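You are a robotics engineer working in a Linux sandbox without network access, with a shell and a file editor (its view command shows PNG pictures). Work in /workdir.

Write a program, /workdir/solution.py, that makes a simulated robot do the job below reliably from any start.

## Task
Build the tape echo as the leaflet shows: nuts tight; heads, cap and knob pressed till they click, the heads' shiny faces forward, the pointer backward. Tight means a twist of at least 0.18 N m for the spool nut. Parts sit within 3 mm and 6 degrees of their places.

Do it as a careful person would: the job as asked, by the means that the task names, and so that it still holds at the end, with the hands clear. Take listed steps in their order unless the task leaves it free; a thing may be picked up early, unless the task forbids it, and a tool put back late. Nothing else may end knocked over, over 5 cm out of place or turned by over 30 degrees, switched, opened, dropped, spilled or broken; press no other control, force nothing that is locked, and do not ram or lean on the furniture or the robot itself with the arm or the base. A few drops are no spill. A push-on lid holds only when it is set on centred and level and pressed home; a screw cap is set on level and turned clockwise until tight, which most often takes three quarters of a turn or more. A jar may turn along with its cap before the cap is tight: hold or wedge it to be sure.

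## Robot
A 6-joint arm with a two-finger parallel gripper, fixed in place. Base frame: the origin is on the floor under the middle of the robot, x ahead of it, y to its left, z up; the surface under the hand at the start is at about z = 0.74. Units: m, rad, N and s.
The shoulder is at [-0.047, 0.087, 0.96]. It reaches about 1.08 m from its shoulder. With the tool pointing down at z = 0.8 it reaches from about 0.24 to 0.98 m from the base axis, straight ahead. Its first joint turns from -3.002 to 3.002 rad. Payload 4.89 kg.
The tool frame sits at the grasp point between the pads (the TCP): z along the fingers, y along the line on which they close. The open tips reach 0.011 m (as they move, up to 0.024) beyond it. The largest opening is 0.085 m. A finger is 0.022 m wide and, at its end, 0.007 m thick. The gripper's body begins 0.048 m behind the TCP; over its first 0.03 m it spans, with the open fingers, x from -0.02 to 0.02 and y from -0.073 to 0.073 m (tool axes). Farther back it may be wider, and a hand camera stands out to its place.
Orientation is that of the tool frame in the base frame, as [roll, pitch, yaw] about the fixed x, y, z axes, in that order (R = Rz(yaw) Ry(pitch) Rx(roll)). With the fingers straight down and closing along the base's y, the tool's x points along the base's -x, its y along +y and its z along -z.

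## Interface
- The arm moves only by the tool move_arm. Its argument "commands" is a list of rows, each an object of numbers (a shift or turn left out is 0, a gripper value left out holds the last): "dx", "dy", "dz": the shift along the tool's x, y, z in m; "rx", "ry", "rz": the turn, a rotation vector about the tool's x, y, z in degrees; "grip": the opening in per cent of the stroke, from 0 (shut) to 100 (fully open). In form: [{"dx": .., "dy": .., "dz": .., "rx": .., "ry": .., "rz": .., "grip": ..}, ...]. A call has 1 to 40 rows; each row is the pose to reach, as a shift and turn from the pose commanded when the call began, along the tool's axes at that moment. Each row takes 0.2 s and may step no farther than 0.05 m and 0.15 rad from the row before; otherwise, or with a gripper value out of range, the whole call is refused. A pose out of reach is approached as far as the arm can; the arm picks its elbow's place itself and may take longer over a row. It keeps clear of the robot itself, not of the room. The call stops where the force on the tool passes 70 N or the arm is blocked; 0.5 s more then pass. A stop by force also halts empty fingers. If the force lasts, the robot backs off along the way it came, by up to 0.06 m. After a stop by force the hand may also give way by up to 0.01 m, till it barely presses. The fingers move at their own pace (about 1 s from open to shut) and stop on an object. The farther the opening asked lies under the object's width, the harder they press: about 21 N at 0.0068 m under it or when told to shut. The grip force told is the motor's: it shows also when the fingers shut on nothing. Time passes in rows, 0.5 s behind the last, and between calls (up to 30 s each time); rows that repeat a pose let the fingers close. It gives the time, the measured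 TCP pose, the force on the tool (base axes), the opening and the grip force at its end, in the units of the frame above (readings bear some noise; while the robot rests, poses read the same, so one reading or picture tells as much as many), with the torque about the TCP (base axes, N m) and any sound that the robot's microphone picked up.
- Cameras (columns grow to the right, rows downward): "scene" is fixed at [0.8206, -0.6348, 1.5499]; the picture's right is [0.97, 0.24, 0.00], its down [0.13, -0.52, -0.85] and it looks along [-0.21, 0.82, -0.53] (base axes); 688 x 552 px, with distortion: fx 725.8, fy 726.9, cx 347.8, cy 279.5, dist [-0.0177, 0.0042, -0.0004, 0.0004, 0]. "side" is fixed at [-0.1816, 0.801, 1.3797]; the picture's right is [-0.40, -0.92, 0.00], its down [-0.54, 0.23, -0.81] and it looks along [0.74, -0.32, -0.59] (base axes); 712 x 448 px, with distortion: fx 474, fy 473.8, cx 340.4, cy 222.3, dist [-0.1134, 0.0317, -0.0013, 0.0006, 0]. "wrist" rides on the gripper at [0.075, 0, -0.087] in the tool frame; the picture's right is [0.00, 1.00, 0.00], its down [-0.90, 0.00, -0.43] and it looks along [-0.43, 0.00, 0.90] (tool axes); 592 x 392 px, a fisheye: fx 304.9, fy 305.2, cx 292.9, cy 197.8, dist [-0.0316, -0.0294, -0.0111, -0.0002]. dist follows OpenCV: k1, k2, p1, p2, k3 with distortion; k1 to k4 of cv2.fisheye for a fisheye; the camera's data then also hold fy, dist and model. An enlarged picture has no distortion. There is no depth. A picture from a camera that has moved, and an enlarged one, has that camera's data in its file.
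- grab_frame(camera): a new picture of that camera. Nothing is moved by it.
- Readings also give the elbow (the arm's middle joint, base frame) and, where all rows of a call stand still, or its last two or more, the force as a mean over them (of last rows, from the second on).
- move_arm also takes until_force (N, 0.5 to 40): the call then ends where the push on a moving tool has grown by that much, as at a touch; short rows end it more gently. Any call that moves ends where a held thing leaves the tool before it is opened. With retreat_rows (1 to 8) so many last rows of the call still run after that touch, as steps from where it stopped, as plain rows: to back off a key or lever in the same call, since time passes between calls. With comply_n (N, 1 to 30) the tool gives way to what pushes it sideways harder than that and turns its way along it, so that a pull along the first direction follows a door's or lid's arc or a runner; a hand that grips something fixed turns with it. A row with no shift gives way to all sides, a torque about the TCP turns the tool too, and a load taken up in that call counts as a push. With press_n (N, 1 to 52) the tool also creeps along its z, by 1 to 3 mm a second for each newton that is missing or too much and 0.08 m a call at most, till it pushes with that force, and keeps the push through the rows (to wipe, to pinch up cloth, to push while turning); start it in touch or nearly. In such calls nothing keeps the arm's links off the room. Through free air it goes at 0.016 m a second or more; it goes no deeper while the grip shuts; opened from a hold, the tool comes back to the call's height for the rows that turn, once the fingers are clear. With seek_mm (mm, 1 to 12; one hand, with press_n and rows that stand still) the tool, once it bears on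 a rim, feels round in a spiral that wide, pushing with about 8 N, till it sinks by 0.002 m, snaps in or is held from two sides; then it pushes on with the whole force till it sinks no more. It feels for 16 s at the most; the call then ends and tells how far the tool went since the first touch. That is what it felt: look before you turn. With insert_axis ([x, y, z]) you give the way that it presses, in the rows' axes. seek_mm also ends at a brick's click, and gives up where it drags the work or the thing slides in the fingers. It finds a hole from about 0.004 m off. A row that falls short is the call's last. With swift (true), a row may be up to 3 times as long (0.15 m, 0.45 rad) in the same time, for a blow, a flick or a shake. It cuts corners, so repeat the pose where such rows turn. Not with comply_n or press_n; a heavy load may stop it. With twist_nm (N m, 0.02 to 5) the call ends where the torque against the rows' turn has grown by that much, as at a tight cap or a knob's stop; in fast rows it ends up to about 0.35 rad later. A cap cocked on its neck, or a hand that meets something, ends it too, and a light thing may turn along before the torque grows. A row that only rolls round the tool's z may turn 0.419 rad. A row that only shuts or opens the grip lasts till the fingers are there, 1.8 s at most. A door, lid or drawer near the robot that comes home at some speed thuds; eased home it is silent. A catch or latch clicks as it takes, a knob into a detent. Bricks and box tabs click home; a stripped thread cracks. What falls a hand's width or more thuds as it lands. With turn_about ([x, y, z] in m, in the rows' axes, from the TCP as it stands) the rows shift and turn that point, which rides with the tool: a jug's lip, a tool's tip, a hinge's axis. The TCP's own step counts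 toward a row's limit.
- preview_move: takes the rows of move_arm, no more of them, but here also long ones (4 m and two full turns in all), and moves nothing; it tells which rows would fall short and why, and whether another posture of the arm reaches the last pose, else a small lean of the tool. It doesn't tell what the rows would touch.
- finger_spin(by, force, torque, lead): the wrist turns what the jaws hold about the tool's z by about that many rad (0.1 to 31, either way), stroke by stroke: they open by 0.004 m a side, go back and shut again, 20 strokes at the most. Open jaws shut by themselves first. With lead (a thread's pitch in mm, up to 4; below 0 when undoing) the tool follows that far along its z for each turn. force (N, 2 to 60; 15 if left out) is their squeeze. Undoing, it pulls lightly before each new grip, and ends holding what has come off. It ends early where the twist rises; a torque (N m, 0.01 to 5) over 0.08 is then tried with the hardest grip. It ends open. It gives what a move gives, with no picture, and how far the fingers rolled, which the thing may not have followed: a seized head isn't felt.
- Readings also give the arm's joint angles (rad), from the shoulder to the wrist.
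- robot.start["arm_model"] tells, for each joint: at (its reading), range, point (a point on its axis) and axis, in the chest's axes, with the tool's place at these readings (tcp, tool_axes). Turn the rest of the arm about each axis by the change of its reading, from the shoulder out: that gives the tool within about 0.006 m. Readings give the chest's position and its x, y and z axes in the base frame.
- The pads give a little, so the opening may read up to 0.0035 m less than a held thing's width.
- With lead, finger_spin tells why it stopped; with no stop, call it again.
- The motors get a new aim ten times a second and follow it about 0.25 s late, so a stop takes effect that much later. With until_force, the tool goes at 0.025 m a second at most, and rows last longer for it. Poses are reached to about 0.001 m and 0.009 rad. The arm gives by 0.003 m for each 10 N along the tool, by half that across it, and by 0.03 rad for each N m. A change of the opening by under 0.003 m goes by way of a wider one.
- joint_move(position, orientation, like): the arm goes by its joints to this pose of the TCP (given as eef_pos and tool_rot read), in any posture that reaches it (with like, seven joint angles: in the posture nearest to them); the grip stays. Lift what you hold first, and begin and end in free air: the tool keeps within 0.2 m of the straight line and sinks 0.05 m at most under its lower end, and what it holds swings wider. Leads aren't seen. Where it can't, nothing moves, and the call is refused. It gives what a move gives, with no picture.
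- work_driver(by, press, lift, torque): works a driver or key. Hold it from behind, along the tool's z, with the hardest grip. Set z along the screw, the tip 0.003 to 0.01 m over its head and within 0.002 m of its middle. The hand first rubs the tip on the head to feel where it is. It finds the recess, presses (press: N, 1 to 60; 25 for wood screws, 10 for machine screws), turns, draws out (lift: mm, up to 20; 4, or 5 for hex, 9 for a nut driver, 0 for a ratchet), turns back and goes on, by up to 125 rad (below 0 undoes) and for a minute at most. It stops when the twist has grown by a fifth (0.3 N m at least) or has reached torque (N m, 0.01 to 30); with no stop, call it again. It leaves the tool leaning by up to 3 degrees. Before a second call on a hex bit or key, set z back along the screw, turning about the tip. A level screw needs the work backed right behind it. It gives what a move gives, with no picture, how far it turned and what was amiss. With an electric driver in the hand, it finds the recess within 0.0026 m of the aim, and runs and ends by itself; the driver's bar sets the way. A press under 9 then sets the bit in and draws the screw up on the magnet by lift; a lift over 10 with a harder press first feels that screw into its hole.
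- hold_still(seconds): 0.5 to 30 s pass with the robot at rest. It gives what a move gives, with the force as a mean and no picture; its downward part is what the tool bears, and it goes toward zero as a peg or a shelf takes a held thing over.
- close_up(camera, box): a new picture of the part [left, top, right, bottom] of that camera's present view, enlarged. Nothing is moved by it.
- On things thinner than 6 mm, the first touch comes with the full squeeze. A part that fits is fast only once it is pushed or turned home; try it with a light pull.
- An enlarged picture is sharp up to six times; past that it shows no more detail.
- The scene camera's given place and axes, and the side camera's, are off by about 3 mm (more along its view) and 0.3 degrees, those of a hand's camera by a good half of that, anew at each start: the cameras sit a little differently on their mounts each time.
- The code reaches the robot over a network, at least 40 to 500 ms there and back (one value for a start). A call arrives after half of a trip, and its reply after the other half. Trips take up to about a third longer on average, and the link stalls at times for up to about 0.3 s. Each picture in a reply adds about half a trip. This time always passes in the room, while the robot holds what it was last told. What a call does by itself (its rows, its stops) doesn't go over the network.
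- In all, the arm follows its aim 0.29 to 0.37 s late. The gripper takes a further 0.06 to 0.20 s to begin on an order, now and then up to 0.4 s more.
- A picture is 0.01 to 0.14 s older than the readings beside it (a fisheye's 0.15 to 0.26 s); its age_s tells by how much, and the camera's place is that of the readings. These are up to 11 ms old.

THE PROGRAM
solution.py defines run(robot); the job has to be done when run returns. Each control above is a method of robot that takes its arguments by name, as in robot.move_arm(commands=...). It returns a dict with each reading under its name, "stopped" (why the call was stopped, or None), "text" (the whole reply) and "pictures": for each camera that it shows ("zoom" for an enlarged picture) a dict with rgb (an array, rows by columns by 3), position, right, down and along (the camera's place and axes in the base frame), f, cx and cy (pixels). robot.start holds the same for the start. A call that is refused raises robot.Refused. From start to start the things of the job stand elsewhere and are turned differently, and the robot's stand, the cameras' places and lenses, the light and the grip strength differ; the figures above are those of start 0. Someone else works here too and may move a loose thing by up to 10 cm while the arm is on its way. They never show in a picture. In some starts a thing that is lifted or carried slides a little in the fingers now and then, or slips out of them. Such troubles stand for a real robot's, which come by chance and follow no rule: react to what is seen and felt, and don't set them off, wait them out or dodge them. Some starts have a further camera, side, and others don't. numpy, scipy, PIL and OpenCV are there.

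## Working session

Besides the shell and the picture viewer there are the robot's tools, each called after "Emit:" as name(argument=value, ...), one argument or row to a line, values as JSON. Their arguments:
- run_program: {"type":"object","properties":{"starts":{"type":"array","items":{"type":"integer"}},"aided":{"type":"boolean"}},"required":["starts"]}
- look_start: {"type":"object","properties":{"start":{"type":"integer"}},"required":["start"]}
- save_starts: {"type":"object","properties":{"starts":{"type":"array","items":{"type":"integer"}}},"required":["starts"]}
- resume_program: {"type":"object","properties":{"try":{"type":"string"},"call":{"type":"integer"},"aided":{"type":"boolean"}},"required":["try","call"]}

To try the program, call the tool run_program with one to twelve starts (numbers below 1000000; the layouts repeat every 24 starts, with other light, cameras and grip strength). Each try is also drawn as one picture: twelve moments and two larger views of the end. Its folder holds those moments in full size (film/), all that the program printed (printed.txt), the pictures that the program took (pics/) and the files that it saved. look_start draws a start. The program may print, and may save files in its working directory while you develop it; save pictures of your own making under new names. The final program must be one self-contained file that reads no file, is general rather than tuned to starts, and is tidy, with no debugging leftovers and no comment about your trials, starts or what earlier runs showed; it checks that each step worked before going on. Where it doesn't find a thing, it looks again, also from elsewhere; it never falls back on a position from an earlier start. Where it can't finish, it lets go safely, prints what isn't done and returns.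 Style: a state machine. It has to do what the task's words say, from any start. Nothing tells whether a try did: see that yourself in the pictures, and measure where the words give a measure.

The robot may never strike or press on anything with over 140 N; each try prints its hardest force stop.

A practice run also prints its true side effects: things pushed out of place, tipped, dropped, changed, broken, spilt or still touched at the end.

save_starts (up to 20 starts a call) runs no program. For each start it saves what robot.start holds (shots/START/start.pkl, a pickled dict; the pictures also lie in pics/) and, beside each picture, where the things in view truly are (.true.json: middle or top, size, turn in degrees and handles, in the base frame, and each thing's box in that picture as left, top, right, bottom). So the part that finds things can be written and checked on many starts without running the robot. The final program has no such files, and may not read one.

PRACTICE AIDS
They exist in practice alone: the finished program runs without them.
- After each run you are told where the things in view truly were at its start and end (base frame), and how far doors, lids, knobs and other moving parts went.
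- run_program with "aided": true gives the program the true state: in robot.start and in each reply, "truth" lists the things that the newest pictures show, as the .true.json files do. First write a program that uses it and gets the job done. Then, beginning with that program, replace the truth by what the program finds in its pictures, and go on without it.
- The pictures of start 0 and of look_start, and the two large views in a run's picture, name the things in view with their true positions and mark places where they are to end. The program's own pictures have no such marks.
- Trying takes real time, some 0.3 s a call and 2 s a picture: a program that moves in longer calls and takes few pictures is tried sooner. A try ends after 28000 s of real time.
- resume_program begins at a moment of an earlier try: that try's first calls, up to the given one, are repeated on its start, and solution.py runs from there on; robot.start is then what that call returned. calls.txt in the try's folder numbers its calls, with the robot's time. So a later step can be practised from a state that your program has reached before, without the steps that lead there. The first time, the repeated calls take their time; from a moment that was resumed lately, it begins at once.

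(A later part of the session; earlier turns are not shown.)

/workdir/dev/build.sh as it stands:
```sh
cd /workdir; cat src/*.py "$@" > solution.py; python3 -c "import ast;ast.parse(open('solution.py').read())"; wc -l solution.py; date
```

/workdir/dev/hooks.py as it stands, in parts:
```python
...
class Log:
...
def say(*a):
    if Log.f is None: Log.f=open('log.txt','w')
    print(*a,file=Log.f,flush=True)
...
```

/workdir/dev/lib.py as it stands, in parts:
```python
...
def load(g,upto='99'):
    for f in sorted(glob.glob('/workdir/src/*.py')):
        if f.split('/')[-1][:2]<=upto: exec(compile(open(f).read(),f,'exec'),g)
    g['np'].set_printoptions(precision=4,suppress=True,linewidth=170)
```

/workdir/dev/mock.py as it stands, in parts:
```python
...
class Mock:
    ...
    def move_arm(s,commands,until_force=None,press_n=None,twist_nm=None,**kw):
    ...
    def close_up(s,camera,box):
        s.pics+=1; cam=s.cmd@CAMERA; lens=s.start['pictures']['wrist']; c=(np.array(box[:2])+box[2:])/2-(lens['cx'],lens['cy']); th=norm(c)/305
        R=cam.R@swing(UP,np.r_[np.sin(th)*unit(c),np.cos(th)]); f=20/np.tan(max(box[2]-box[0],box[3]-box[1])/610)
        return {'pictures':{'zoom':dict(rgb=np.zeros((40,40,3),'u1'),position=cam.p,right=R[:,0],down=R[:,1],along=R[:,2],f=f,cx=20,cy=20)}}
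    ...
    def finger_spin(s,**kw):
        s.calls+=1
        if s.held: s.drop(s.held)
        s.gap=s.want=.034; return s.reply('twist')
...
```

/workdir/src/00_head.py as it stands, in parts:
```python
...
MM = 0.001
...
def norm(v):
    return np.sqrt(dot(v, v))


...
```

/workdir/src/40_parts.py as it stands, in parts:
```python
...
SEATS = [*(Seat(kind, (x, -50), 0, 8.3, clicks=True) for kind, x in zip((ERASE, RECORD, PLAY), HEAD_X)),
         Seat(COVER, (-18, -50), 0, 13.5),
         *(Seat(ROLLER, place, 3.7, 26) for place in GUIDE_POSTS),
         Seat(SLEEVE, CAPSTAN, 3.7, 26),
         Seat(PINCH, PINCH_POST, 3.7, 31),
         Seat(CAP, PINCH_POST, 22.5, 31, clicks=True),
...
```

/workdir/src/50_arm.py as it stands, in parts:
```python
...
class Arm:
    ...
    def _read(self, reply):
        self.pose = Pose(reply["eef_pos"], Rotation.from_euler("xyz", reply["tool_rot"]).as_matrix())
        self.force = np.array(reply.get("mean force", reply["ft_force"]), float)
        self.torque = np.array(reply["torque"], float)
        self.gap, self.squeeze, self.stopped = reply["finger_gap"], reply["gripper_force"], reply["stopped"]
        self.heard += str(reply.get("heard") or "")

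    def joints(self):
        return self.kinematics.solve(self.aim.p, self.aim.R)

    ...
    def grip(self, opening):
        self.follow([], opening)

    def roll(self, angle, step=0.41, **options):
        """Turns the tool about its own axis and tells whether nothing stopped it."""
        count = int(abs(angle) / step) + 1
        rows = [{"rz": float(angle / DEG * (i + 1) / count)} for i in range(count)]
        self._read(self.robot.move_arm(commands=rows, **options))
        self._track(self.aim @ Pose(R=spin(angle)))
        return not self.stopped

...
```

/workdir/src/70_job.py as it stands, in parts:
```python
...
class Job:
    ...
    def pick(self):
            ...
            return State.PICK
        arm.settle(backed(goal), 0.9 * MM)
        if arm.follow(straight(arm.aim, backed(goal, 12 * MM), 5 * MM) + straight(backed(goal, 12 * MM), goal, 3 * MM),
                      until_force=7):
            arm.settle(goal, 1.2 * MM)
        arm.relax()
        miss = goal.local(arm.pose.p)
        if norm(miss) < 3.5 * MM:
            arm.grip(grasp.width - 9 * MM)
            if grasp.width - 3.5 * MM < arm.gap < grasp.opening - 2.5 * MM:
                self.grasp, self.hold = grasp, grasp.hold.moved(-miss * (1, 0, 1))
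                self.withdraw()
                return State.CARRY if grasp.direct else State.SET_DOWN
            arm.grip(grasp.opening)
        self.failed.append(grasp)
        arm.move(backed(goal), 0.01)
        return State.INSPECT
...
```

View /tmp/nuts.png

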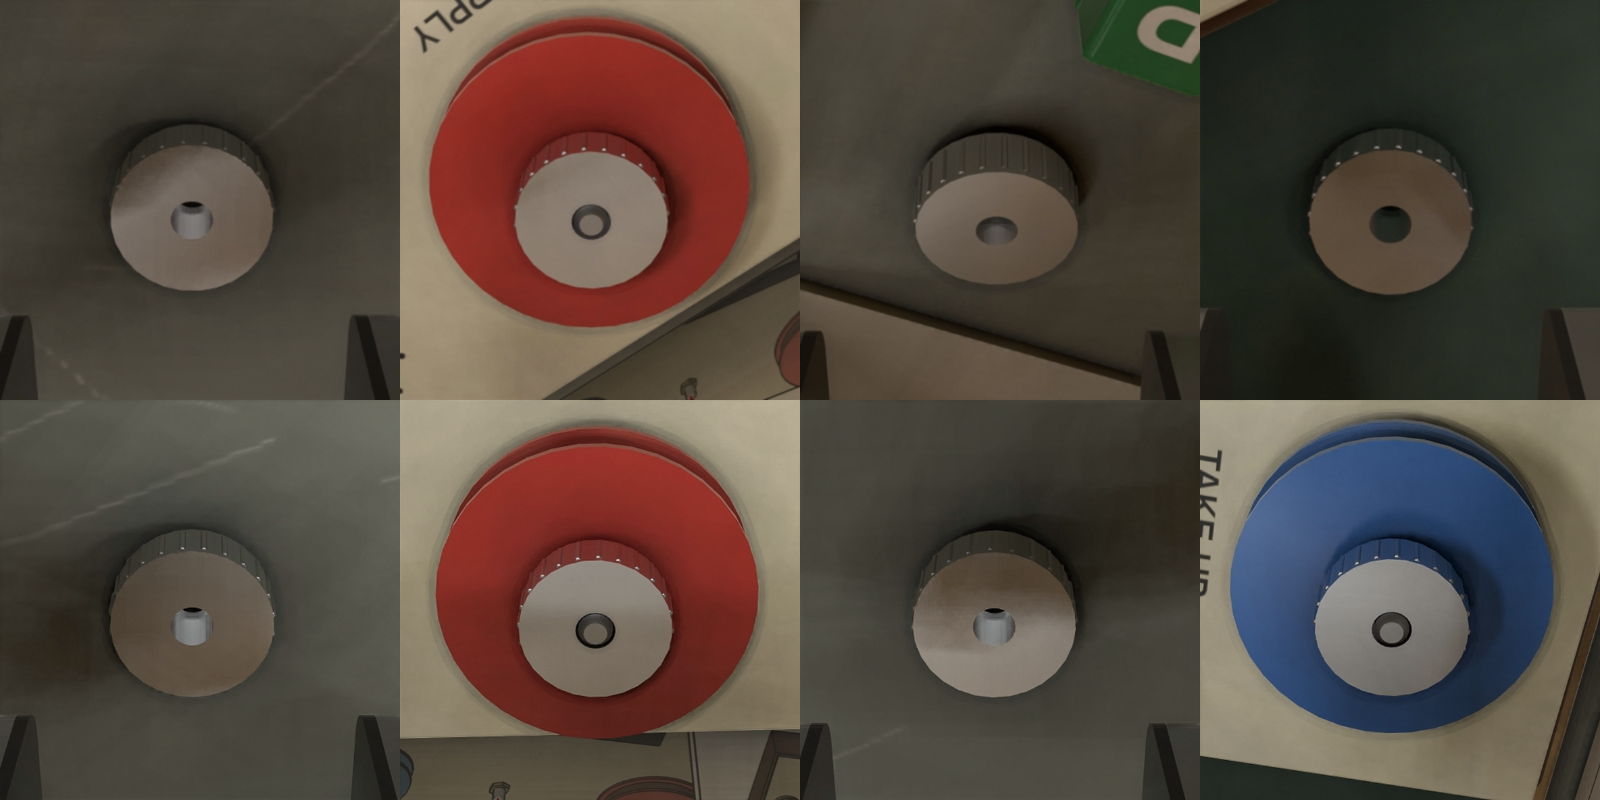

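```bash
cd /workdir; for d in runs/*/; do if [ -f $d/log.txt ]; then echo -n "$(basename $d): "; grep -o " g [0-9.]*" $d/log.txt | awk '{print $2}' | sort -n | tail -4 | head -1; fi; done | tr '\n' ';'; echo; ls shots | tr '\n' ' '; python3 - <<'E'
import pickle
s=pickle.load(open('/workdir/shots/2/start.pkl','rb'))
print(s.keys()); print(s['text'][:1500])
E
for s in 0 9 2 17; do echo "== $s"; grep -n -i "heard\|snap" runs/017_start$s/log.txt | cut -c1-200; done
```

```text
017_start0: 21.2;017_start17: 25.1;017_start2: 34.4;017_start9: 25.3;
0 1 10 11 12 13 14 15 16 17 18 19 2 20 21 22 23 3 4 5 6 7 8 9 dict_keys(['stopped', 'text', 't', 'eef_pos', 'tool_rot', 'ft_force', 'torque', 'finger_gap', 'gripper_force', 'joint angles', 'elbow', 'chest position', 'chest axes', 'pictures', 'arm_model'])
t: 0.0
eef_pos: [0.0598, 0.5989, 1.102]
tool_rot: [3.142, 0.0, 3.141]
ft_force: [-0.7, 0.3, -0.3]
torque: [0.02, -0.03, 0.01]
finger_gap: 0.0852
gripper_force: 0.1
joint angles: [1.346, 0.22, 0.0, 1.429, 1.649, 1.571, 1.346]
elbow: [0.0725, 0.0907, 1.3761]
chest position: [-0.0003, -0.0002, 0.96]
chest axes: [[1.0, 0.0, 0.0], [0.0, 1.0, 0.0], [0.0, 0.0, 1.0]]
== 0
357:    625.3 move_ comma=8 until=8 -> [0.6, 49.7, 32.7] F [0.8, 0.2, -0.7] Tz -0.01 gap 23.0 g 17.4 q6 1.52 heard: snap | stopped in row 8: the force on the tool changed by as much as was asked; the 
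416:    712.6 move_ comma=8 until=8 -> [-47.9, -50.2, 27.8] F [4.1, -0.5, 5.6] Tz -0.03 gap 21.9 g 18.1 q6 1.41 heard: snap
449:    762.8 move_ comma=8 until=8 -> [-12.5, -50.1, 29.6] F [0.3, -0.3, -0.3] Tz -0.02 gap 22.0 g 17.5 q6 1.29 heard: snap | stopped in row 8: the force on the tool changed by as much as was asked; 
482:    814.4 move_ comma=8 press=10 seek_=4 inser=[0.09, -0.0, 1.0] -> [14.0, -50.2, 29.1] F [-0.37, -0.41, 6.94] Tz 0.01 gap 21.9 g 18.5 q6 -1.85 the tool went since the first touch: [-0.0012, 0.000
722:    1153.8 move_ comma=8 press=14 -> [65.5, -46.6, 44.5] F [-1.11, -0.99, 10.6] Tz 0.0 gap 17.7 g 15.7 q6 -0.84 heard: snap
== 9
308:    520.8 move_ comma=8 until=8 -> [-0.7, 50.1, 32.8] F [-0.8, 0.6, 0.2] Tz 0.02 gap 23.0 g 24.5 q6 2.00 heard: snap | stopped in row 8: the force on the tool changed by as much as was asked; the 
338:    558.1 move_ comma=8 until=8 -> [-49.2, -50.2, 26.9] F [-3.8, -0.5, 0.6] Tz 0.0 gap 22.2 g 20.2 q6 -1.97 heard: snap | stopped in row 8: the force on the tool changed by as much as was asked; t
370:    598.0 move_ comma=8 press=10 seek_=4 inser=[-0.0, 0.0, 1.0] -> [-17.6, -50.3, 28.3] F [-1.29, 0.77, 4.28] Tz 0.04 gap 22.1 g 20.0 q6 -2.02 the tool went since the first touch: [0.0001, 0.0006,
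407:    643.8 move_ comma=8 until=8 -> [12.4, -49.9, 39.2] F [-3.5, -0.7, 1.2] Tz -0.02 gap 22.2 g 21.0 q6 -2.05 heard: snap | stopped in row 8: the force on the tool changed by as much as was asked; 
683:    1012.6 move_ comma=8 press=14 -> [66.0, -47.5, 44.8] F [-1.78, 0.69, 10.28] Tz -0.01 gap 17.8 g 19.2 q6 -0.56 heard: snap
== 2
82:    139.1 move_ comma=8 until=8 -> [-48.8, -50.5, 28.2] F [-3.0, 3.0, 5.2] Tz 0.0 gap 21.8 g 28.7 q6 -1.81 heard: snap
113:    186.2 move_ comma=8 until=8 -> [-29.0, -50.3, 36.1] F [-0.1, -0.4, 1.9] Tz 0.02 gap 22.1 g 27.7 q6 1.36 heard: snap | stopped in row 8: the force on the tool changed by as much as was asked; t
143:    231.1 move_ comma=8 until=8 -> [14.7, -50.5, 37.8] F [0.5, -0.1, -0.1] Tz 0.0 gap 22.2 g 26.9 q6 1.21 heard: snap | stopped in row 8: the force on the tool changed by as much as was asked; the
403:    635.4 move_ comma=8 press=14 -> [65.3, -50.5, 48.3] F [-3.08, 0.17, 11.75] Tz 0.05 gap 18.2 g 28.7 q6 -0.22 heard: snap
681:    1182.7 move_ comma=8 until=8 -> [-0.2, 49.6, 33.1] F [0.3, -0.1, 0.0] Tz -0.12 gap 23.4 g 32.5 q6 0.61 heard: snap | stopped in row 8: the force on the tool changed by as much as was asked; th
== 17
154:    212.6 move_ comma=8 until=8 -> [-48.1, -49.6, 27.5] F [0.3, -0.1, -0.9] Tz 0.0 gap 22.1 g 21.8 q6 1.26 heard: snap | stopped in row 8: the force on the tool changed by as much as was asked; th
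219:    312.4 move_ comma=8 until=8 -> [-17.0, -49.8, 27.5] F [1.3, 1.5, -1.4] Tz 0.05 gap 22.0 g 21.5 q6 1.22 heard: snap | stopped in row 8: the force on the tool changed by as much as was asked; th
291:    401.9 move_ comma=8 press=14 -> [11.4, -50.0, 30.2] F [0.48, -0.14, 10.82] Tz 0.06 gap 22.0 g 22.8 q6 1.19 heard: snap
542:    723.9 move_ comma=8 press=14 -> [67.0, -46.3, 46.1] F [-2.96, -1.35, 10.26] Tz 0.08 gap 17.6 g 18.1 q6 -0.11 heard: snap
798:    1163.3 move_ comma=8 until=8 -> [1.5, 50.2, 33.0] F [0.7, -2.3, -0.1] Tz -0.03 gap 23.0 g 24.3 q6 -1.88 heard: snap | stopped in row 8: the force on the tool changed by as much as was asked; t
```

```bash
cd /workdir; cat > solution.py <<'E'
def run(robot):
    r=robot.move_arm(commands=[{"grip":0}]*8)
    print('grip',r['gripper_force'],r['finger_gap'])
E
```

```text
(no output)
```

Emit:
run_program(
  starts=[1,3,4,5,6,7,8,10,11,12,13,14],
  aided=true,
)

```text
start 1: the program ran to its end; ended at 4 s after 1 calls; force stops 0; side effects: none; picture: runs/018_start1/film.png
truly, at the start (base frame, m): head cover middle [0.375, 0.728, 0.766], turned -45.0 degrees; guide roller middle [0.845, 0.442, 0.748], turned -145.0 degrees; guide roller middle [0.897, 0.424, 0.748], turned 57.0 degrees; guide roller middle [0.583, 0.354, 0.748], turned 178.0 degrees; capstan sleeve middle [0.524, 0.409, 0.749], turned 32.0 degrees; pinch roller middle [0.784, 0.344, 0.76], turned 4.0 degrees; full spool middle [0.464, 0.809, 0.755], turned 25.0 degrees; empty spool middle [0.655, 0.195, 0.746], turned -85.0 degrees; erase head middle [0.248, 0.739, 0.762], turned -40.0 degrees; record head middle [0.394, 0.853, 0.762], turned 101.0 degrees; play head middle [0.449, 0.428, 0.75], turned -44.0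 degrees; roller cap middle [0.877, 0.268, 0.749], turned 31.0 degrees; spool nut middle [0.368, 0.799, 0.758], turned -34.0 degrees; spool nut middle [0.789, 0.433, 0.758], turned 21.0 degrees; speed knob middle [0.857, 0.382, 0.761], turned 87.0 degrees; tape echo deck middle [0.569, 0.541, 0.793], turned -45.0 degrees
truly, at the end (base frame, m): head cover middle [0.375, 0.728, 0.766], turned -45.0 degrees; guide roller middle [0.845, 0.442, 0.748], turned -145.0 degrees; guide roller middle [0.897, 0.424, 0.748], turned 57.0 degrees; guide roller middle [0.583, 0.354, 0.748], turned 178.0 degrees; capstan sleeve middle [0.524, 0.409, 0.749], turned 32.0 degrees; pinch roller middle [0.784, 0.344, 0.76], turned 4.0 degrees; full spool middle [0.464, 0.809, 0.755], turned 25.0 degrees; empty spool middle [0.655, 0.195, 0.746], turned -85.0 degrees; erase head middle [0.248, 0.739, 0.762], turned -40.0 degrees; record head middle [0.394, 0.853, 0.762], turned 101.0 degrees; play head middle [0.449, 0.428, 0.75], turned -44.0 degrees; roller cap middle [0.877, 0.268, 0.749], turned 31.0 degrees; spool nut middle [0.368, 0.799, 0.758], turned -34.0 degrees; spool nut middle [0.789, 0.433, 0.758], turned 21.0 degrees; speed knob middle [0.857, 0.382, 0.761], turned 87.0 degrees; tape echo deck middle [0.569, 0.541, 0.793], turned -45.0 degrees
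grip 19.4 0.0001

start 3: the program ran to its end; ended at 4 s after 1 calls; force stops 0; side effects: none; picture: runs/018_start3/film.png
truly, at the start (base frame, m): head cover middle [0.357, 0.651, 0.761], turned -108.0 degrees; guide roller middle [0.83, 0.305, 0.76], turned 154.0 degrees; guide roller middle [0.79, 0.168, 0.748], turned 25.0 degrees; guide roller middle [0.941, 0.317, 0.76], turned -176.0 degrees; capstan sleeve middle [0.88, 0.395, 0.761], turned -171.0 degrees; pinch roller middle [0.725, 0.227, 0.748], turned -122.0 degrees; full spool middle [0.523, 0.658, 0.758], turned 62.0 degrees; empty spool middle [0.941, 0.197, 0.746], turned 2.0 degrees; erase head middle [0.538, 0.757, 0.762], turned -18.0 degrees; record head middle [0.489, 0.764, 0.762], turned -108.0 degrees; play head middle [0.571, 0.711, 0.762], turned -17.0 degrees; roller cap middle [0.868, 0.157, 0.747], turned 123.0 degrees; spool nut middle [0.59, 0.817, 0.746], turned -117.0 degrees; spool nut middle [0.836, 0.436, 0.758], turned 32.0 degrees; speed knob middle [0.825, 0.245, 0.761], turned -171.0 degrees
truly, at the end (base frame, m): head cover middle [0.357, 0.651, 0.761], turned -108.0 degrees; guide roller middle [0.83, 0.305, 0.76], turned 154.0 degrees; guide roller middle [0.79, 0.168, 0.748], turned 25.0 degrees; guide roller middle [0.941, 0.317, 0.76], turned -176.0 degrees; capstan sleeve middle [0.88, 0.395, 0.761], turned -171.0 degrees; pinch roller middle [0.725, 0.227, 0.748], turned -122.0 degrees; full spool middle [0.523, 0.658, 0.758], turned 62.0 degrees; empty spool middle [0.941, 0.197, 0.746], turned 2.0 degrees; erase head middle [0.538, 0.757, 0.762], turned -18.0 degrees; record head middle [0.489, 0.764, 0.762], turned -108.0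 degrees; play head middle [0.571, 0.711, 0.762], turned -17.0 degrees; roller cap middle [0.868, 0.157, 0.747], turned 123.0 degrees; spool nut middle [0.59, 0.817, 0.746], turned -117.0 degrees; spool nut middle [0.836, 0.436, 0.758], turned 32.0 degrees; speed knob middle [0.825, 0.245, 0.761], turned -171.0 degrees
grip 17.4 0.0

start 4: the program ran to its end; ended at 3 s after 1 calls; force stops 0; side effects: none; picture: runs/018_start4/film.png
truly, at the start (base frame, m): head cover middle [0.481, 0.622, 0.766], turned -45.0 degrees; guide roller middle [0.984, 0.189, 0.748], turned 30.0 degrees; guide roller middle [0.846, 0.259, 0.76], turned 80.0 degrees; guide roller middle [0.954, 0.114, 0.748], turned 155.0 degrees; capstan sleeve middle [0.996, 0.238, 0.761], turned -1.0 degrees; pinch roller middle [0.95, 0.257, 0.76], turned 180.0 degrees; full spool middle [0.327, 0.542, 0.746], turned -44.0 degrees; empty spool middle [0.686, 0.112, 0.746], turned 173.0 degrees; erase head middle [0.576, 0.636, 0.762], turned 73.0 degrees; record head middle [0.553, 0.574, 0.762], turned 45.0 degrees; play head middle [0.595, 0.588, 0.762], turned 26.0 degrees; roller cap middle [0.647, 0.261, 0.747], turned -75.0 degrees; spool nut middle [0.546, 0.696, 0.758], turned -72.0 degrees; spool nut middle [0.781, 0.119, 0.746], turned 56.0 degrees; speed knob middle [0.815, 0.193, 0.761], turned -17.0 degrees
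truly, at the end (base frame, m): head cover middle [0.481, 0.622, 0.766], turned -45.0 degrees; guide roller middle [0.984, 0.189, 0.748], turned 30.0 degrees; guide roller middle [0.846, 0.259, 0.76], turned 80.0 degrees; guide roller middle [0.954, 0.114, 0.748], turned 155.0 degrees; capstan sleeve middle [0.996, 0.238, 0.761], turned -1.0 degrees; pinch roller middle [0.95, 0.257, 0.76], turned 180.0 degrees; full spool middle [0.327, 0.542, 0.746], turned -44.0 degrees; empty spool middle [0.686, 0.112, 0.746], turned 173.0 degrees; erase head middle [0.576, 0.636, 0.762], turned 73.0 degrees; record head middle [0.553, 0.574, 0.762], turned 45.0 degrees; play head middle [0.595, 0.588, 0.762], turned 26.0 degrees; roller cap middle [0.647, 0.261, 0.747], turned -75.0 degrees; spool nut middle [0.546, 0.696, 0.758], turned -72.0 degrees; spool nut middle [0.781, 0.119, 0.746], turned 56.0 degrees; speed knob middle [0.815, 0.193, 0.761], turned -17.0 degrees
grip 21.8 0.0

start 5: the program ran to its end; ended at 3 s after 1 calls; force stops 0; side effects: none; picture: runs/018_start5/film.png
truly, at the start (base frame, m): head cover middle [0.41, 0.693, 0.766], turned -45.0 degrees; guide roller middle [0.852, 0.32, 0.76], turned 119.0 degrees; guide roller middle [0.895, 0.205, 0.748], turned 80.0 degrees; guide roller middle [0.794, 0.292, 0.76], turned -135.0 degrees; capstan sleeve middle [0.923, 0.272, 0.749], turned 4.0 degrees; pinch roller middle [0.916, 0.354, 0.756], turned -69.0 degrees; full spool middle [0.412, 0.851, 0.755], turned 170.0 degrees; empty spool middle [0.658, 0.26, 0.746], turned 136.0 degrees; erase head middle [0.323, 0.745, 0.762], turned 46.0 degrees; record head middle [0.531, 0.811, 0.75], turned -139.0 degrees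; play head middle [0.532, 0.387, 0.75], turned 36.0 degrees; roller cap middle [0.743, 0.24, 0.759], turned -161.0 degrees; spool nut middle [0.325, 0.638, 0.758], turned -105.0 degrees; spool nut middle [0.532, 0.32, 0.746], turned 66.0 degrees; speed knob middle [0.684, 0.202, 0.749], turned -128.0 degrees; tape echo deck middle [0.605, 0.506, 0.793], turned -45.0 degrees
truly, at the end (base frame, m): head cover middle [0.41, 0.693, 0.766], turned -45.0 degrees; guide roller middle [0.852, 0.32, 0.76], turned 119.0 degrees; guide roller middle [0.895, 0.205, 0.748], turned 80.0 degrees; guide roller middle [0.794, 0.292, 0.76], turned -135.0 degrees; capstan sleeve middle [0.923, 0.272, 0.749], turned 4.0 degrees; pinch roller middle [0.916, 0.354, 0.756], turned -69.0 degrees; full spool middle [0.412, 0.851, 0.755], turned 170.0 degrees; empty spool middle [0.658, 0.26, 0.746], turned 136.0 degrees; erase head middle [0.323, 0.745, 0.762], turned 46.0 degrees; record head middle [0.531, 0.811, 0.75], turned -139.0 degrees; play head middle [0.532, 0.387, 0.75], turned 36.0 degrees; roller cap middle [0.743, 0.24, 0.759], turned -161.0 degrees; spool nut middle [0.325, 0.638, 0.758], turned -105.0 degrees; spool nut middle [0.532, 0.32, 0.746], turned 66.0 degrees; speed knob middle [0.684, 0.202, 0.749], turned -128.0 degrees; tape echo deck middle [0.605, 0.506, 0.793], turned -45.0 degrees
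grip 18.9 0.0002

start 6: the program ran to its end; ended at 3 s after 1 calls; force stops 0; side effects: none; picture: runs/018_start6/film.png
truly, at the start (base frame, m): head cover middle [0.545, 0.84, 0.761], turned 93.0 degrees; guide roller middle [0.832, 0.252, 0.76], turned -66.0 degrees; guide roller middle [0.986, 0.361, 0.748], turned 29.0 degrees; guide roller middle [0.77, 0.231, 0.75], turned 137.0 degrees; capstan sleeve middle [0.87, 0.272, 0.761], turned 90.0 degrees; pinch roller middle [0.602, 0.34, 0.748], turned 9.0 degrees; full spool middle [0.583, 0.682, 0.758], turned -45.0 degrees; empty spool middle [0.968, 0.228, 0.746], turned -82.0 degrees; erase head middle [0.354, 0.594, 0.75], turned 69.0 degrees; record head middle [0.424, 0.762, 0.762], turned 13.0 degrees; play head middle [0.389, 0.625, 0.75], turned -133.0 degrees; roller cap middle [0.6, 0.411, 0.747], turned -166.0 degrees; spool nut middle [0.392, 0.694, 0.758], turned 63.0 degrees; spool nut middle [0.639, 0.282, 0.746], turned 123.0 degrees; speed knob middle [0.92, 0.149, 0.749], turned -15.0 degrees
truly, at the end (base frame, m): head cover middle [0.545, 0.84, 0.761], turned 93.0 degrees; guide roller middle [0.832, 0.252, 0.76], turned -66.0 degrees; guide roller middle [0.986, 0.361, 0.748], turned 29.0 degrees; guide roller middle [0.77, 0.231, 0.75], turned 137.0 degrees; capstan sleeve middle [0.87, 0.272, 0.761], turned 90.0 degrees; pinch roller middle [0.602, 0.34, 0.748], turned 9.0 degrees; full spool middle [0.583, 0.682, 0.758], turned -45.0 degrees; empty spool middle [0.968, 0.228, 0.746], turned -82.0 degrees; erase head middle [0.354, 0.594, 0.75], turned 69.0 degrees; record head middle [0.424, 0.762, 0.762], turned 13.0 degrees; play head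 middle [0.389, 0.625, 0.75], turned -133.0 degrees; roller cap middle [0.6, 0.411, 0.747], turned -166.0 degrees; spool nut middle [0.392, 0.694, 0.758], turned 63.0 degrees; spool nut middle [0.639, 0.282, 0.746], turned 123.0 degrees; speed knob middle [0.92, 0.149, 0.749], turned -15.0 degrees
grip 34.2 0.0

start 7: the program ran to its end; ended at 4 s after 1 calls; force stops 0; side effects: none; picture: runs/018_start7/film.png
truly, at the start (base frame, m): head cover middle [0.622, 0.41, 0.766], turned -45.0 degrees; guide roller middle [0.927, -0.093, 0.748], turned 175.0 degrees; guide roller middle [0.97, -0.023, 0.76], turned 140.0 degrees; guide roller middle [0.842, -0.005, 0.748], turned 125.0 degrees; capstan sleeve middle [0.87, -0.041, 0.749], turned 159.0 degrees; pinch roller middle [1.059, -0.099, 0.748], turned 51.0 degrees; full spool middle [0.636, 0.529, 0.758], turned 74.0 degrees; empty spool middle [0.705, 0.029, 0.746], turned 38.0 degrees; erase head middle [0.757, 0.403, 0.762], turned 80.0 degrees; record head middle [0.745, 0.509, 0.75], turned 120.0 degrees; play head middle [0.704, 0.113, 0.75], turned -9.0 degrees; roller cap middle [0.912, 0.001, 0.759], turned 111.0 degrees; spool nut middle [0.537, 0.426, 0.758], turned -143.0 degrees; spool nut middle [0.923, 0.054, 0.758], turned -110.0 degrees; speed knob middle [1.01, -0.158, 0.749], turned -173.0 degrees
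truly, at the end (base frame, m): head cover middle [0.622, 0.41, 0.766], turned -45.0 degrees; guide roller middle [0.927, -0.093, 0.748], turned 175.0 degrees; guide roller middle [0.97, -0.023, 0.76], turned 140.0 degrees; guide roller middle [0.842, -0.005, 0.748], turned 125.0 degrees; capstan sleeve middle [0.87, -0.041, 0.749], turned 159.0 degrees; pinch roller middle [1.059, -0.099, 0.748], turned 51.0 degrees; full spool middle [0.636, 0.529, 0.758], turned 74.0 degrees; empty spool middle [0.705, 0.029, 0.746], turned 38.0 degrees; erase head middle [0.757, 0.403, 0.762], turned 80.0 degrees; record head middle [0.745, 0.509, 0.75], turned 120.0 degrees; play head middle [0.704, 0.113, 0.75], turned -9.0 degrees; roller cap middle [0.912, 0.001, 0.759], turned 111.0 degrees; spool nut middle [0.537, 0.426, 0.758], turned -143.0 degrees; spool nut middle [0.923, 0.054, 0.758], turned -110.0 degrees; speed knob middle [1.01, -0.158, 0.749], turned -173.0 degrees
grip 20.9 0.0

start 8: the program ran to its end; ended at 4 s after 1 calls; force stops 0; side effects: none; picture: runs/018_start8/film.png
truly, at the start (base frame, m): head cover middle [0.487, 0.781, 0.761], turned 38.0 degrees; guide roller middle [0.809, 0.13, 0.75], turned -33.0 degrees; guide roller middle [0.843, 0.382, 0.76], turned 33.0 degrees; guide roller middle [0.779, 0.105, 0.748], turned -29.0 degrees; capstan sleeve middle [0.851, 0.304, 0.761], turned 32.0 degrees; pinch roller middle [0.607, 0.312, 0.748], turned 9.0 degrees; full spool middle [0.548, 0.647, 0.758], turned -45.0 degrees; empty spool middle [0.548, 0.249, 0.746], turned 43.0 degrees; erase head middle [0.482, 0.623, 0.762], turned 78.0 degrees; record head middle [0.302, 0.614, 0.75], turned 123.0 degrees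; play head middle [0.383, 0.674, 0.762], turned -174.0 degrees; roller cap middle [0.945, 0.341, 0.747], turned -112.0 degrees; spool nut middle [0.515, 0.598, 0.758], turned 151.0 degrees; spool nut middle [0.911, 0.367, 0.746], turned -42.0 degrees; speed knob middle [0.827, 0.24, 0.761], turned 166.0 degrees; tape echo deck middle [0.64, 0.47, 0.793], turned -45.0 degrees
truly, at the end (base frame, m): head cover middle [0.487, 0.781, 0.761], turned 38.0 degrees; guide roller middle [0.809, 0.13, 0.75], turned -33.0 degrees; guide roller middle [0.843, 0.382, 0.76], turned 33.0 degrees; guide roller middle [0.779, 0.105, 0.748], turned -29.0 degrees; capstan sleeve middle [0.851, 0.304, 0.761], turned 32.0 degrees; pinch roller middle [0.607, 0.312, 0.748], turned 9.0 degrees; full spool middle [0.548, 0.647, 0.758], turned -45.0 degrees; empty spool middle [0.548, 0.249, 0.746], turned 43.0 degrees; erase head middle [0.482, 0.623, 0.762], turned 78.0 degrees; record head middle [0.302, 0.614, 0.75], turned 123.0 degrees; play head middle [0.383, 0.674, 0.762], turned -174.0 degrees; roller cap middle [0.945, 0.341, 0.747], turned -112.0 degrees; spool nut middle [0.515, 0.598, 0.758], turned 151.0 degrees; spool nut middle [0.911, 0.367, 0.746], turned -42.0 degrees; speed knob middle [0.827, 0.24, 0.761], turned 166.0 degrees; tape echo deck middle [0.64, 0.47, 0.793], turned -45.0 degrees
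grip 17.1 0.0

start 10: the program ran to its end; ended at 3 s after 1 calls; force stops 0; side effects: none; picture: runs/018_start10/film.png
truly, at the start (base frame, m): head cover middle [0.31, 0.664, 0.761], turned -46.0 degrees; guide roller middle [0.786, 0.217, 0.76], turned -2.0 degrees; guide roller middle [0.867, 0.156, 0.748], turned -139.0 degrees; guide roller middle [0.667, 0.213, 0.748], turned -105.0 degrees; capstan sleeve middle [0.919, 0.165, 0.749], turned -134.0 degrees; pinch roller middle [0.935, 0.231, 0.756], turned 106.0 degrees; full spool middle [0.476, 0.698, 0.758], turned -134.0 degrees; empty spool middle [0.793, 0.297, 0.758], turned 126.0 degrees; erase head middle [0.424, 0.767, 0.762], turned 31.0 degrees; record head middle [0.52, 0.383, 0.75], turned -9.0 degrees; play head middle [0.401, 0.663, 0.762], turned 3.0 degrees; roller cap middle [0.966, 0.351, 0.747], turned 112.0 degrees; spool nut middle [0.507, 0.818, 0.746], turned -156.0 degrees; spool nut middle [0.938, 0.313, 0.758], turned -69.0 degrees; speed knob middle [0.6, 0.337, 0.749], turned -38.0 degrees
truly, at the end (base frame, m): head cover middle [0.31, 0.664, 0.761], turned -46.0 degrees; guide roller middle [0.786, 0.217, 0.76], turned -2.0 degrees; guide roller middle [0.867, 0.156, 0.748], turned -139.0 degrees; guide roller middle [0.667, 0.213, 0.748], turned -105.0 degrees; capstan sleeve middle [0.919, 0.165, 0.749], turned -134.0 degrees; pinch roller middle [0.935, 0.231, 0.756], turned 106.0 degrees; full spool middle [0.476, 0.698, 0.758], turned -134.0 degrees; empty spool middle [0.793, 0.297, 0.758], turned 126.0 degrees; erase head middle [0.424, 0.767, 0.762], turned 31.0 degrees; record head middle [0.52, 0.383, 0.75], turned -9.0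 degrees; play head middle [0.401, 0.663, 0.762], turned 3.0 degrees; roller cap middle [0.966, 0.351, 0.747], turned 112.0 degrees; spool nut middle [0.507, 0.818, 0.746], turned -156.0 degrees; spool nut middle [0.938, 0.313, 0.758], turned -69.0 degrees; speed knob middle [0.6, 0.337, 0.749], turned -38.0 degrees
grip 26.3 0.0

start 11: the program ran to its end; ended at 4 s after 1 calls; force stops 0; side effects: none; picture: runs/018_start11/film.png
truly, at the start (base frame, m): head cover middle [0.753, -0.389, 0.761], turned 2.0 degrees; guide roller middle [0.253, -0.759, 0.76], turned 121.0 degrees; guide roller middle [0.271, -0.655, 0.76], turned 146.0 degrees; guide roller middle [0.328, -0.836, 0.748], turned -153.0 degrees; capstan sleeve middle [0.202, -0.593, 0.749], turned -132.0 degrees; pinch roller middle [0.255, -0.531, 0.748], turned 4.0 degrees; full spool middle [0.619, -0.208, 0.758], turned 179.0 degrees; empty spool middle [0.093, -0.637, 0.746], turned 177.0 degrees; erase head middle [0.632, -0.418, 0.762], turned -72.0 degrees; record head middle [0.342, -0.413, 0.75], turned 17.0 degrees; play head middle [0.622, -0.372, 0.762], turned -1.0 degrees; roller cap middle [0.312, -0.685, 0.759], turned 54.0 degrees; spool nut middle [0.678, -0.256, 0.758], turned 148.0 degrees; spool nut middle [0.139, -0.749, 0.758], turned 11.0 degrees; speed knob middle [0.173, -0.825, 0.749], turned 55.0 degrees
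truly, at the end (base frame, m): head cover middle [0.753, -0.389, 0.761], turned 2.0 degrees; guide roller middle [0.253, -0.759, 0.76], turned 121.0 degrees; guide roller middle [0.271, -0.655, 0.76], turned 146.0 degrees; guide roller middle [0.328, -0.836, 0.748], turned -153.0 degrees; capstan sleeve middle [0.202, -0.593, 0.749], turned -132.0 degrees; pinch roller middle [0.255, -0.531, 0.748], turned 4.0 degrees; full spool middle [0.619, -0.208, 0.758], turned 179.0 degrees; empty spool middle [0.093, -0.637, 0.746], turned 177.0 degrees; erase head middle [0.632, -0.418, 0.762], turned -72.0 degrees; record head middle [0.342, -0.413, 0.75], turned 17.0 degrees; play head middle [0.622, -0.372, 0.762], turned -1.0 degrees; roller cap middle [0.312, -0.685, 0.759], turned 54.0 degrees; spool nut middle [0.678, -0.256, 0.758], turned 148.0 degrees; spool nut middle [0.139, -0.749, 0.758], turned 11.0 degrees; speed knob middle [0.173, -0.825, 0.749], turned 55.0 degrees
grip 26.0 0.0

start 12: the program ran to its end; ended at 3 s after 1 calls; force stops 0; side effects: none; picture: runs/018_start12/film.png
truly, at the start (base frame, m): head cover middle [0.279, 0.672, 0.754], turned -60.0 degrees; guide roller middle [0.865, 0.427, 0.748], turned 169.0 degrees; guide roller middle [0.634, 0.262, 0.748], turned 33.0 degrees; guide roller middle [0.929, 0.278, 0.75], turned 25.0 degrees; capstan sleeve middle [0.824, 0.157, 0.749], turned -116.0 degrees; pinch roller middle [0.665, 0.32, 0.76], turned -108.0 degrees; full spool middle [0.421, 0.786, 0.758], turned -67.0 degrees; empty spool middle [0.814, 0.384, 0.758], turned 150.0 degrees; erase head middle [0.505, 0.665, 0.762], turned 11.0 degrees; record head middle [0.285, 0.745, 0.749],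 turned 76.0 degrees; play head middle [0.457, 0.638, 0.762], turned 132.0 degrees; roller cap middle [0.897, 0.327, 0.759], turned -1.0 degrees; spool nut middle [0.473, 0.725, 0.758], turned -177.0 degrees; spool nut middle [0.876, 0.225, 0.746], turned -121.0 degrees; speed knob middle [0.767, 0.245, 0.761], turned -135.0 degrees
truly, at the end (base frame, m): head cover middle [0.279, 0.672, 0.754], turned -60.0 degrees; guide roller middle [0.865, 0.427, 0.748], turned 169.0 degrees; guide roller middle [0.634, 0.262, 0.748], turned 33.0 degrees; guide roller middle [0.929, 0.278, 0.75], turned 25.0 degrees; capstan sleeve middle [0.824, 0.157, 0.749], turned -116.0 degrees; pinch roller middle [0.665, 0.32, 0.76], turned -108.0 degrees; full spool middle [0.421, 0.786, 0.758], turned -67.0 degrees; empty spool middle [0.814, 0.384, 0.758], turned 150.0 degrees; erase head middle [0.505, 0.665, 0.762], turned 11.0 degrees; record head middle [0.285, 0.745, 0.749], turned 76.0 degrees; play head middle [0.457, 0.638, 0.762], turned 132.0 degrees; roller cap middle [0.897, 0.327, 0.759], turned -1.0 degrees; spool nut middle [0.473, 0.725, 0.758], turned -177.0 degrees; spool nut middle [0.876, 0.225, 0.746], turned -121.0 degrees; speed knob middle [0.767, 0.245, 0.761], turned -135.0 degrees
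grip 17.2 0.0

start 13: the program ran to its end; ended at 4 s after 1 calls; force stops 0; side effects: none; picture: runs/018_start13/film.png
truly, at the start (base frame, m): head cover middle [0.297, 0.727, 0.761], turned -47.0 degrees; guide roller middle [0.767, 0.132, 0.748], turned -26.0 degrees; guide roller middle [0.64, 0.282, 0.748], turned 105.0 degrees; guide roller middle [0.766, 0.313, 0.76], turned -44.0 degrees; capstan sleeve middle [0.724, 0.372, 0.761], turned -138.0 degrees; pinch roller middle [0.881, 0.394, 0.755], turned 23.0 degrees; full spool middle [0.513, 0.682, 0.758], turned -45.0 degrees; empty spool middle [0.788, 0.386, 0.758], turned 145.0 degrees; erase head middle [0.472, 0.614, 0.762], turned -127.0 degrees; record head middle [0.281, 0.597, 0.75], turned 111.0 degrees; play head middle [0.308, 0.633, 0.75], turned -124.0 degrees; roller cap middle [0.895, 0.249, 0.747], turned -172.0 degrees; spool nut middle [0.411, 0.699, 0.758], turned 73.0 degrees; spool nut middle [0.677, 0.308, 0.758], turned -126.0 degrees; speed knob middle [0.694, 0.198, 0.749], turned 129.0 degrees
truly, at the end (base frame, m): head cover middle [0.297, 0.727, 0.761], turned -47.0 degrees; guide roller middle [0.767, 0.132, 0.748], turned -26.0 degrees; guide roller middle [0.64, 0.282, 0.748], turned 105.0 degrees; guide roller middle [0.766, 0.313, 0.76], turned -44.0 degrees; capstan sleeve middle [0.724, 0.372, 0.761], turned -138.0 degrees; pinch roller middle [0.881, 0.394, 0.755], turned 23.0 degrees; full spool middle [0.513, 0.682, 0.758], turned -45.0 degrees; empty spool middle [0.788, 0.386, 0.758], turned 145.0 degrees; erase head middle [0.472, 0.614, 0.762], turned -127.0 degrees; record head middle [0.281, 0.597, 0.75], turned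 111.0 degrees; play head middle [0.308, 0.633, 0.75], turned -124.0 degrees; roller cap middle [0.895, 0.249, 0.747], turned -172.0 degrees; spool nut middle [0.411, 0.699, 0.758], turned 73.0 degrees; spool nut middle [0.677, 0.308, 0.758], turned -126.0 degrees; speed knob middle [0.694, 0.198, 0.749], turned 129.0 degrees
grip 31.5 0.0

start 14: the program ran to its end; ended at 4 s after 1 calls; force stops 0; side effects: none; picture: runs/018_start14/film.png
truly, at the start (base frame, m): head cover middle [0.448, 0.629, 0.761], turned 60.0 degrees; guide roller middle [0.639, 0.371, 0.748], turned 87.0 degrees; guide roller middle [1.007, 0.147, 0.748], turned 166.0 degrees; guide roller middle [0.837, 0.231, 0.76], turned -74.0 degrees; capstan sleeve middle [1.078, 0.229, 0.749], turned -148.0 degrees; pinch roller middle [0.958, 0.066, 0.748], turned -81.0 degrees; full spool middle [0.622, 0.574, 0.758], turned 160.0 degrees; empty spool middle [0.899, 0.313, 0.758], turned -24.0 degrees; erase head middle [0.625, 0.757, 0.75], turned -38.0 degrees; record head middle [0.623, 0.326, 0.75], turned 31.0 degrees; play head middle [0.554, 0.61, 0.762], turned 2.0 degrees; roller cap middle [0.731, 0.259, 0.747], turned -76.0 degrees; spool nut middle [0.554, 0.718, 0.758], turned -19.0 degrees; spool nut middle [0.931, 0.136, 0.758], turned -106.0 degrees; speed knob middle [0.844, 0.171, 0.755], turned 47.0 degrees
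truly, at the end (base frame, m): head cover middle [0.448, 0.629, 0.761], turned 60.0 degrees; guide roller middle [0.639, 0.371, 0.748], turned 87.0 degrees; guide roller middle [1.007, 0.147, 0.748], turned 166.0 degrees; guide roller middle [0.837, 0.231, 0.76], turned -74.0 degrees; capstan sleeve middle [1.078, 0.229, 0.749], turned -148.0 degrees; pinch roller middle [0.958, 0.066, 0.748], turned -81.0 degrees; full spool middle [0.622, 0.574, 0.758], turned 160.0 degrees; empty spool middle [0.899, 0.313, 0.758], turned -24.0 degrees; erase head middle [0.625, 0.757, 0.75], turned -38.0 degrees; record head middle [0.623, 0.326, 0.75], turned 31.0 degrees; play head middle [0.554, 0.61, 0.762], turned 2.0 degrees; roller cap middle [0.731, 0.259, 0.747], turned -76.0 degrees; spool nut middle [0.554, 0.718, 0.758], turned -19.0 degrees; spool nut middle [0.931, 0.136, 0.758], turned -106.0 degrees; speed knob middle [0.844, 0.171, 0.755], turned 47.0 degrees
grip 15.9 0.0001
```

```bash
cd /workdir; cat > dev/exp.py <<'E'
def prepare(job,robot):
    job.todo=[SEATS[10],SEATS[12],SEATS[11],SEATS[13]]
    count=[0]
    def tighten(width):
        arm=job.arm; R=job.robot; count[0]+=1; home=job.world.deck(job.seat.place.p); last=[None,0]
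        def yaw(tag):
            arm.close_up(home,0.02)
            t=min([t for t in Log.truth if t['name']=='spool nut'],key=lambda t:norm(home-t['centre']))
            if last[0] is not None: last[1]+=(last[0]-t['yaw']+180)%360-180
            last[0]=t['yaw']; say('NUT',count[0],tag,'turned',last[1],'stop' if arm.stopped else '-','q6 %.2f'%arm.joints()[5],'g',arm.squeeze,'heard',arm.heard)
        def fresh(q=-2.9):
            arm.grip(width+8*MM); arm.roll(q-arm.joints()[5]); arm.grip(0)
        def slow(T):
            fresh(-1.5); ok=arm.roll(1.15,0.03,twist_nm=T); yaw('twist %.2f'%T); return not ok
        def fspin(T):
            arm.grip(width+8*MM); arm.roll(-1.5-arm.joints()[5])
            r=R.finger_spin(by=2.0,force=40,torque=T,lead=0.1); arm._read(r); arm.aim=arm.pose; arm.opening=arm.gap; yaw('spin %.2f'%T)
        yaw('start')
        if count[0]==1:
            miss=0
            for T in (0.10,0.14,0.17,0.20,0.23,0.26,0.30,0.35):
                miss+=not slow(T)
                if miss==2: break
            fresh(); arm.roll(3.9,0.1); yaw('medium')
            for i in range(2): fresh(); arm.roll(5.8); yaw('fast')
            fspin(0.3)
        else:
            fspin(0.19); fspin(0.22)
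            for i in range(3): fresh(); arm.roll(5.8); yaw('fast')
            for T in (0.18,0.21,0.24,0.3):
                if not slow(T): break
        arm.grip(width+4*MM)
        return True
    job.tighten=tighten
E
sed -i 's/arm.grip(grasp.width - 9 \* MM)/arm.grip(0)/' src/70_job.py; sh dev/build.sh dev/hooks.py dev/exp.py
```

```text
1858 solution.py
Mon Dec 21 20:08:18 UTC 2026
```

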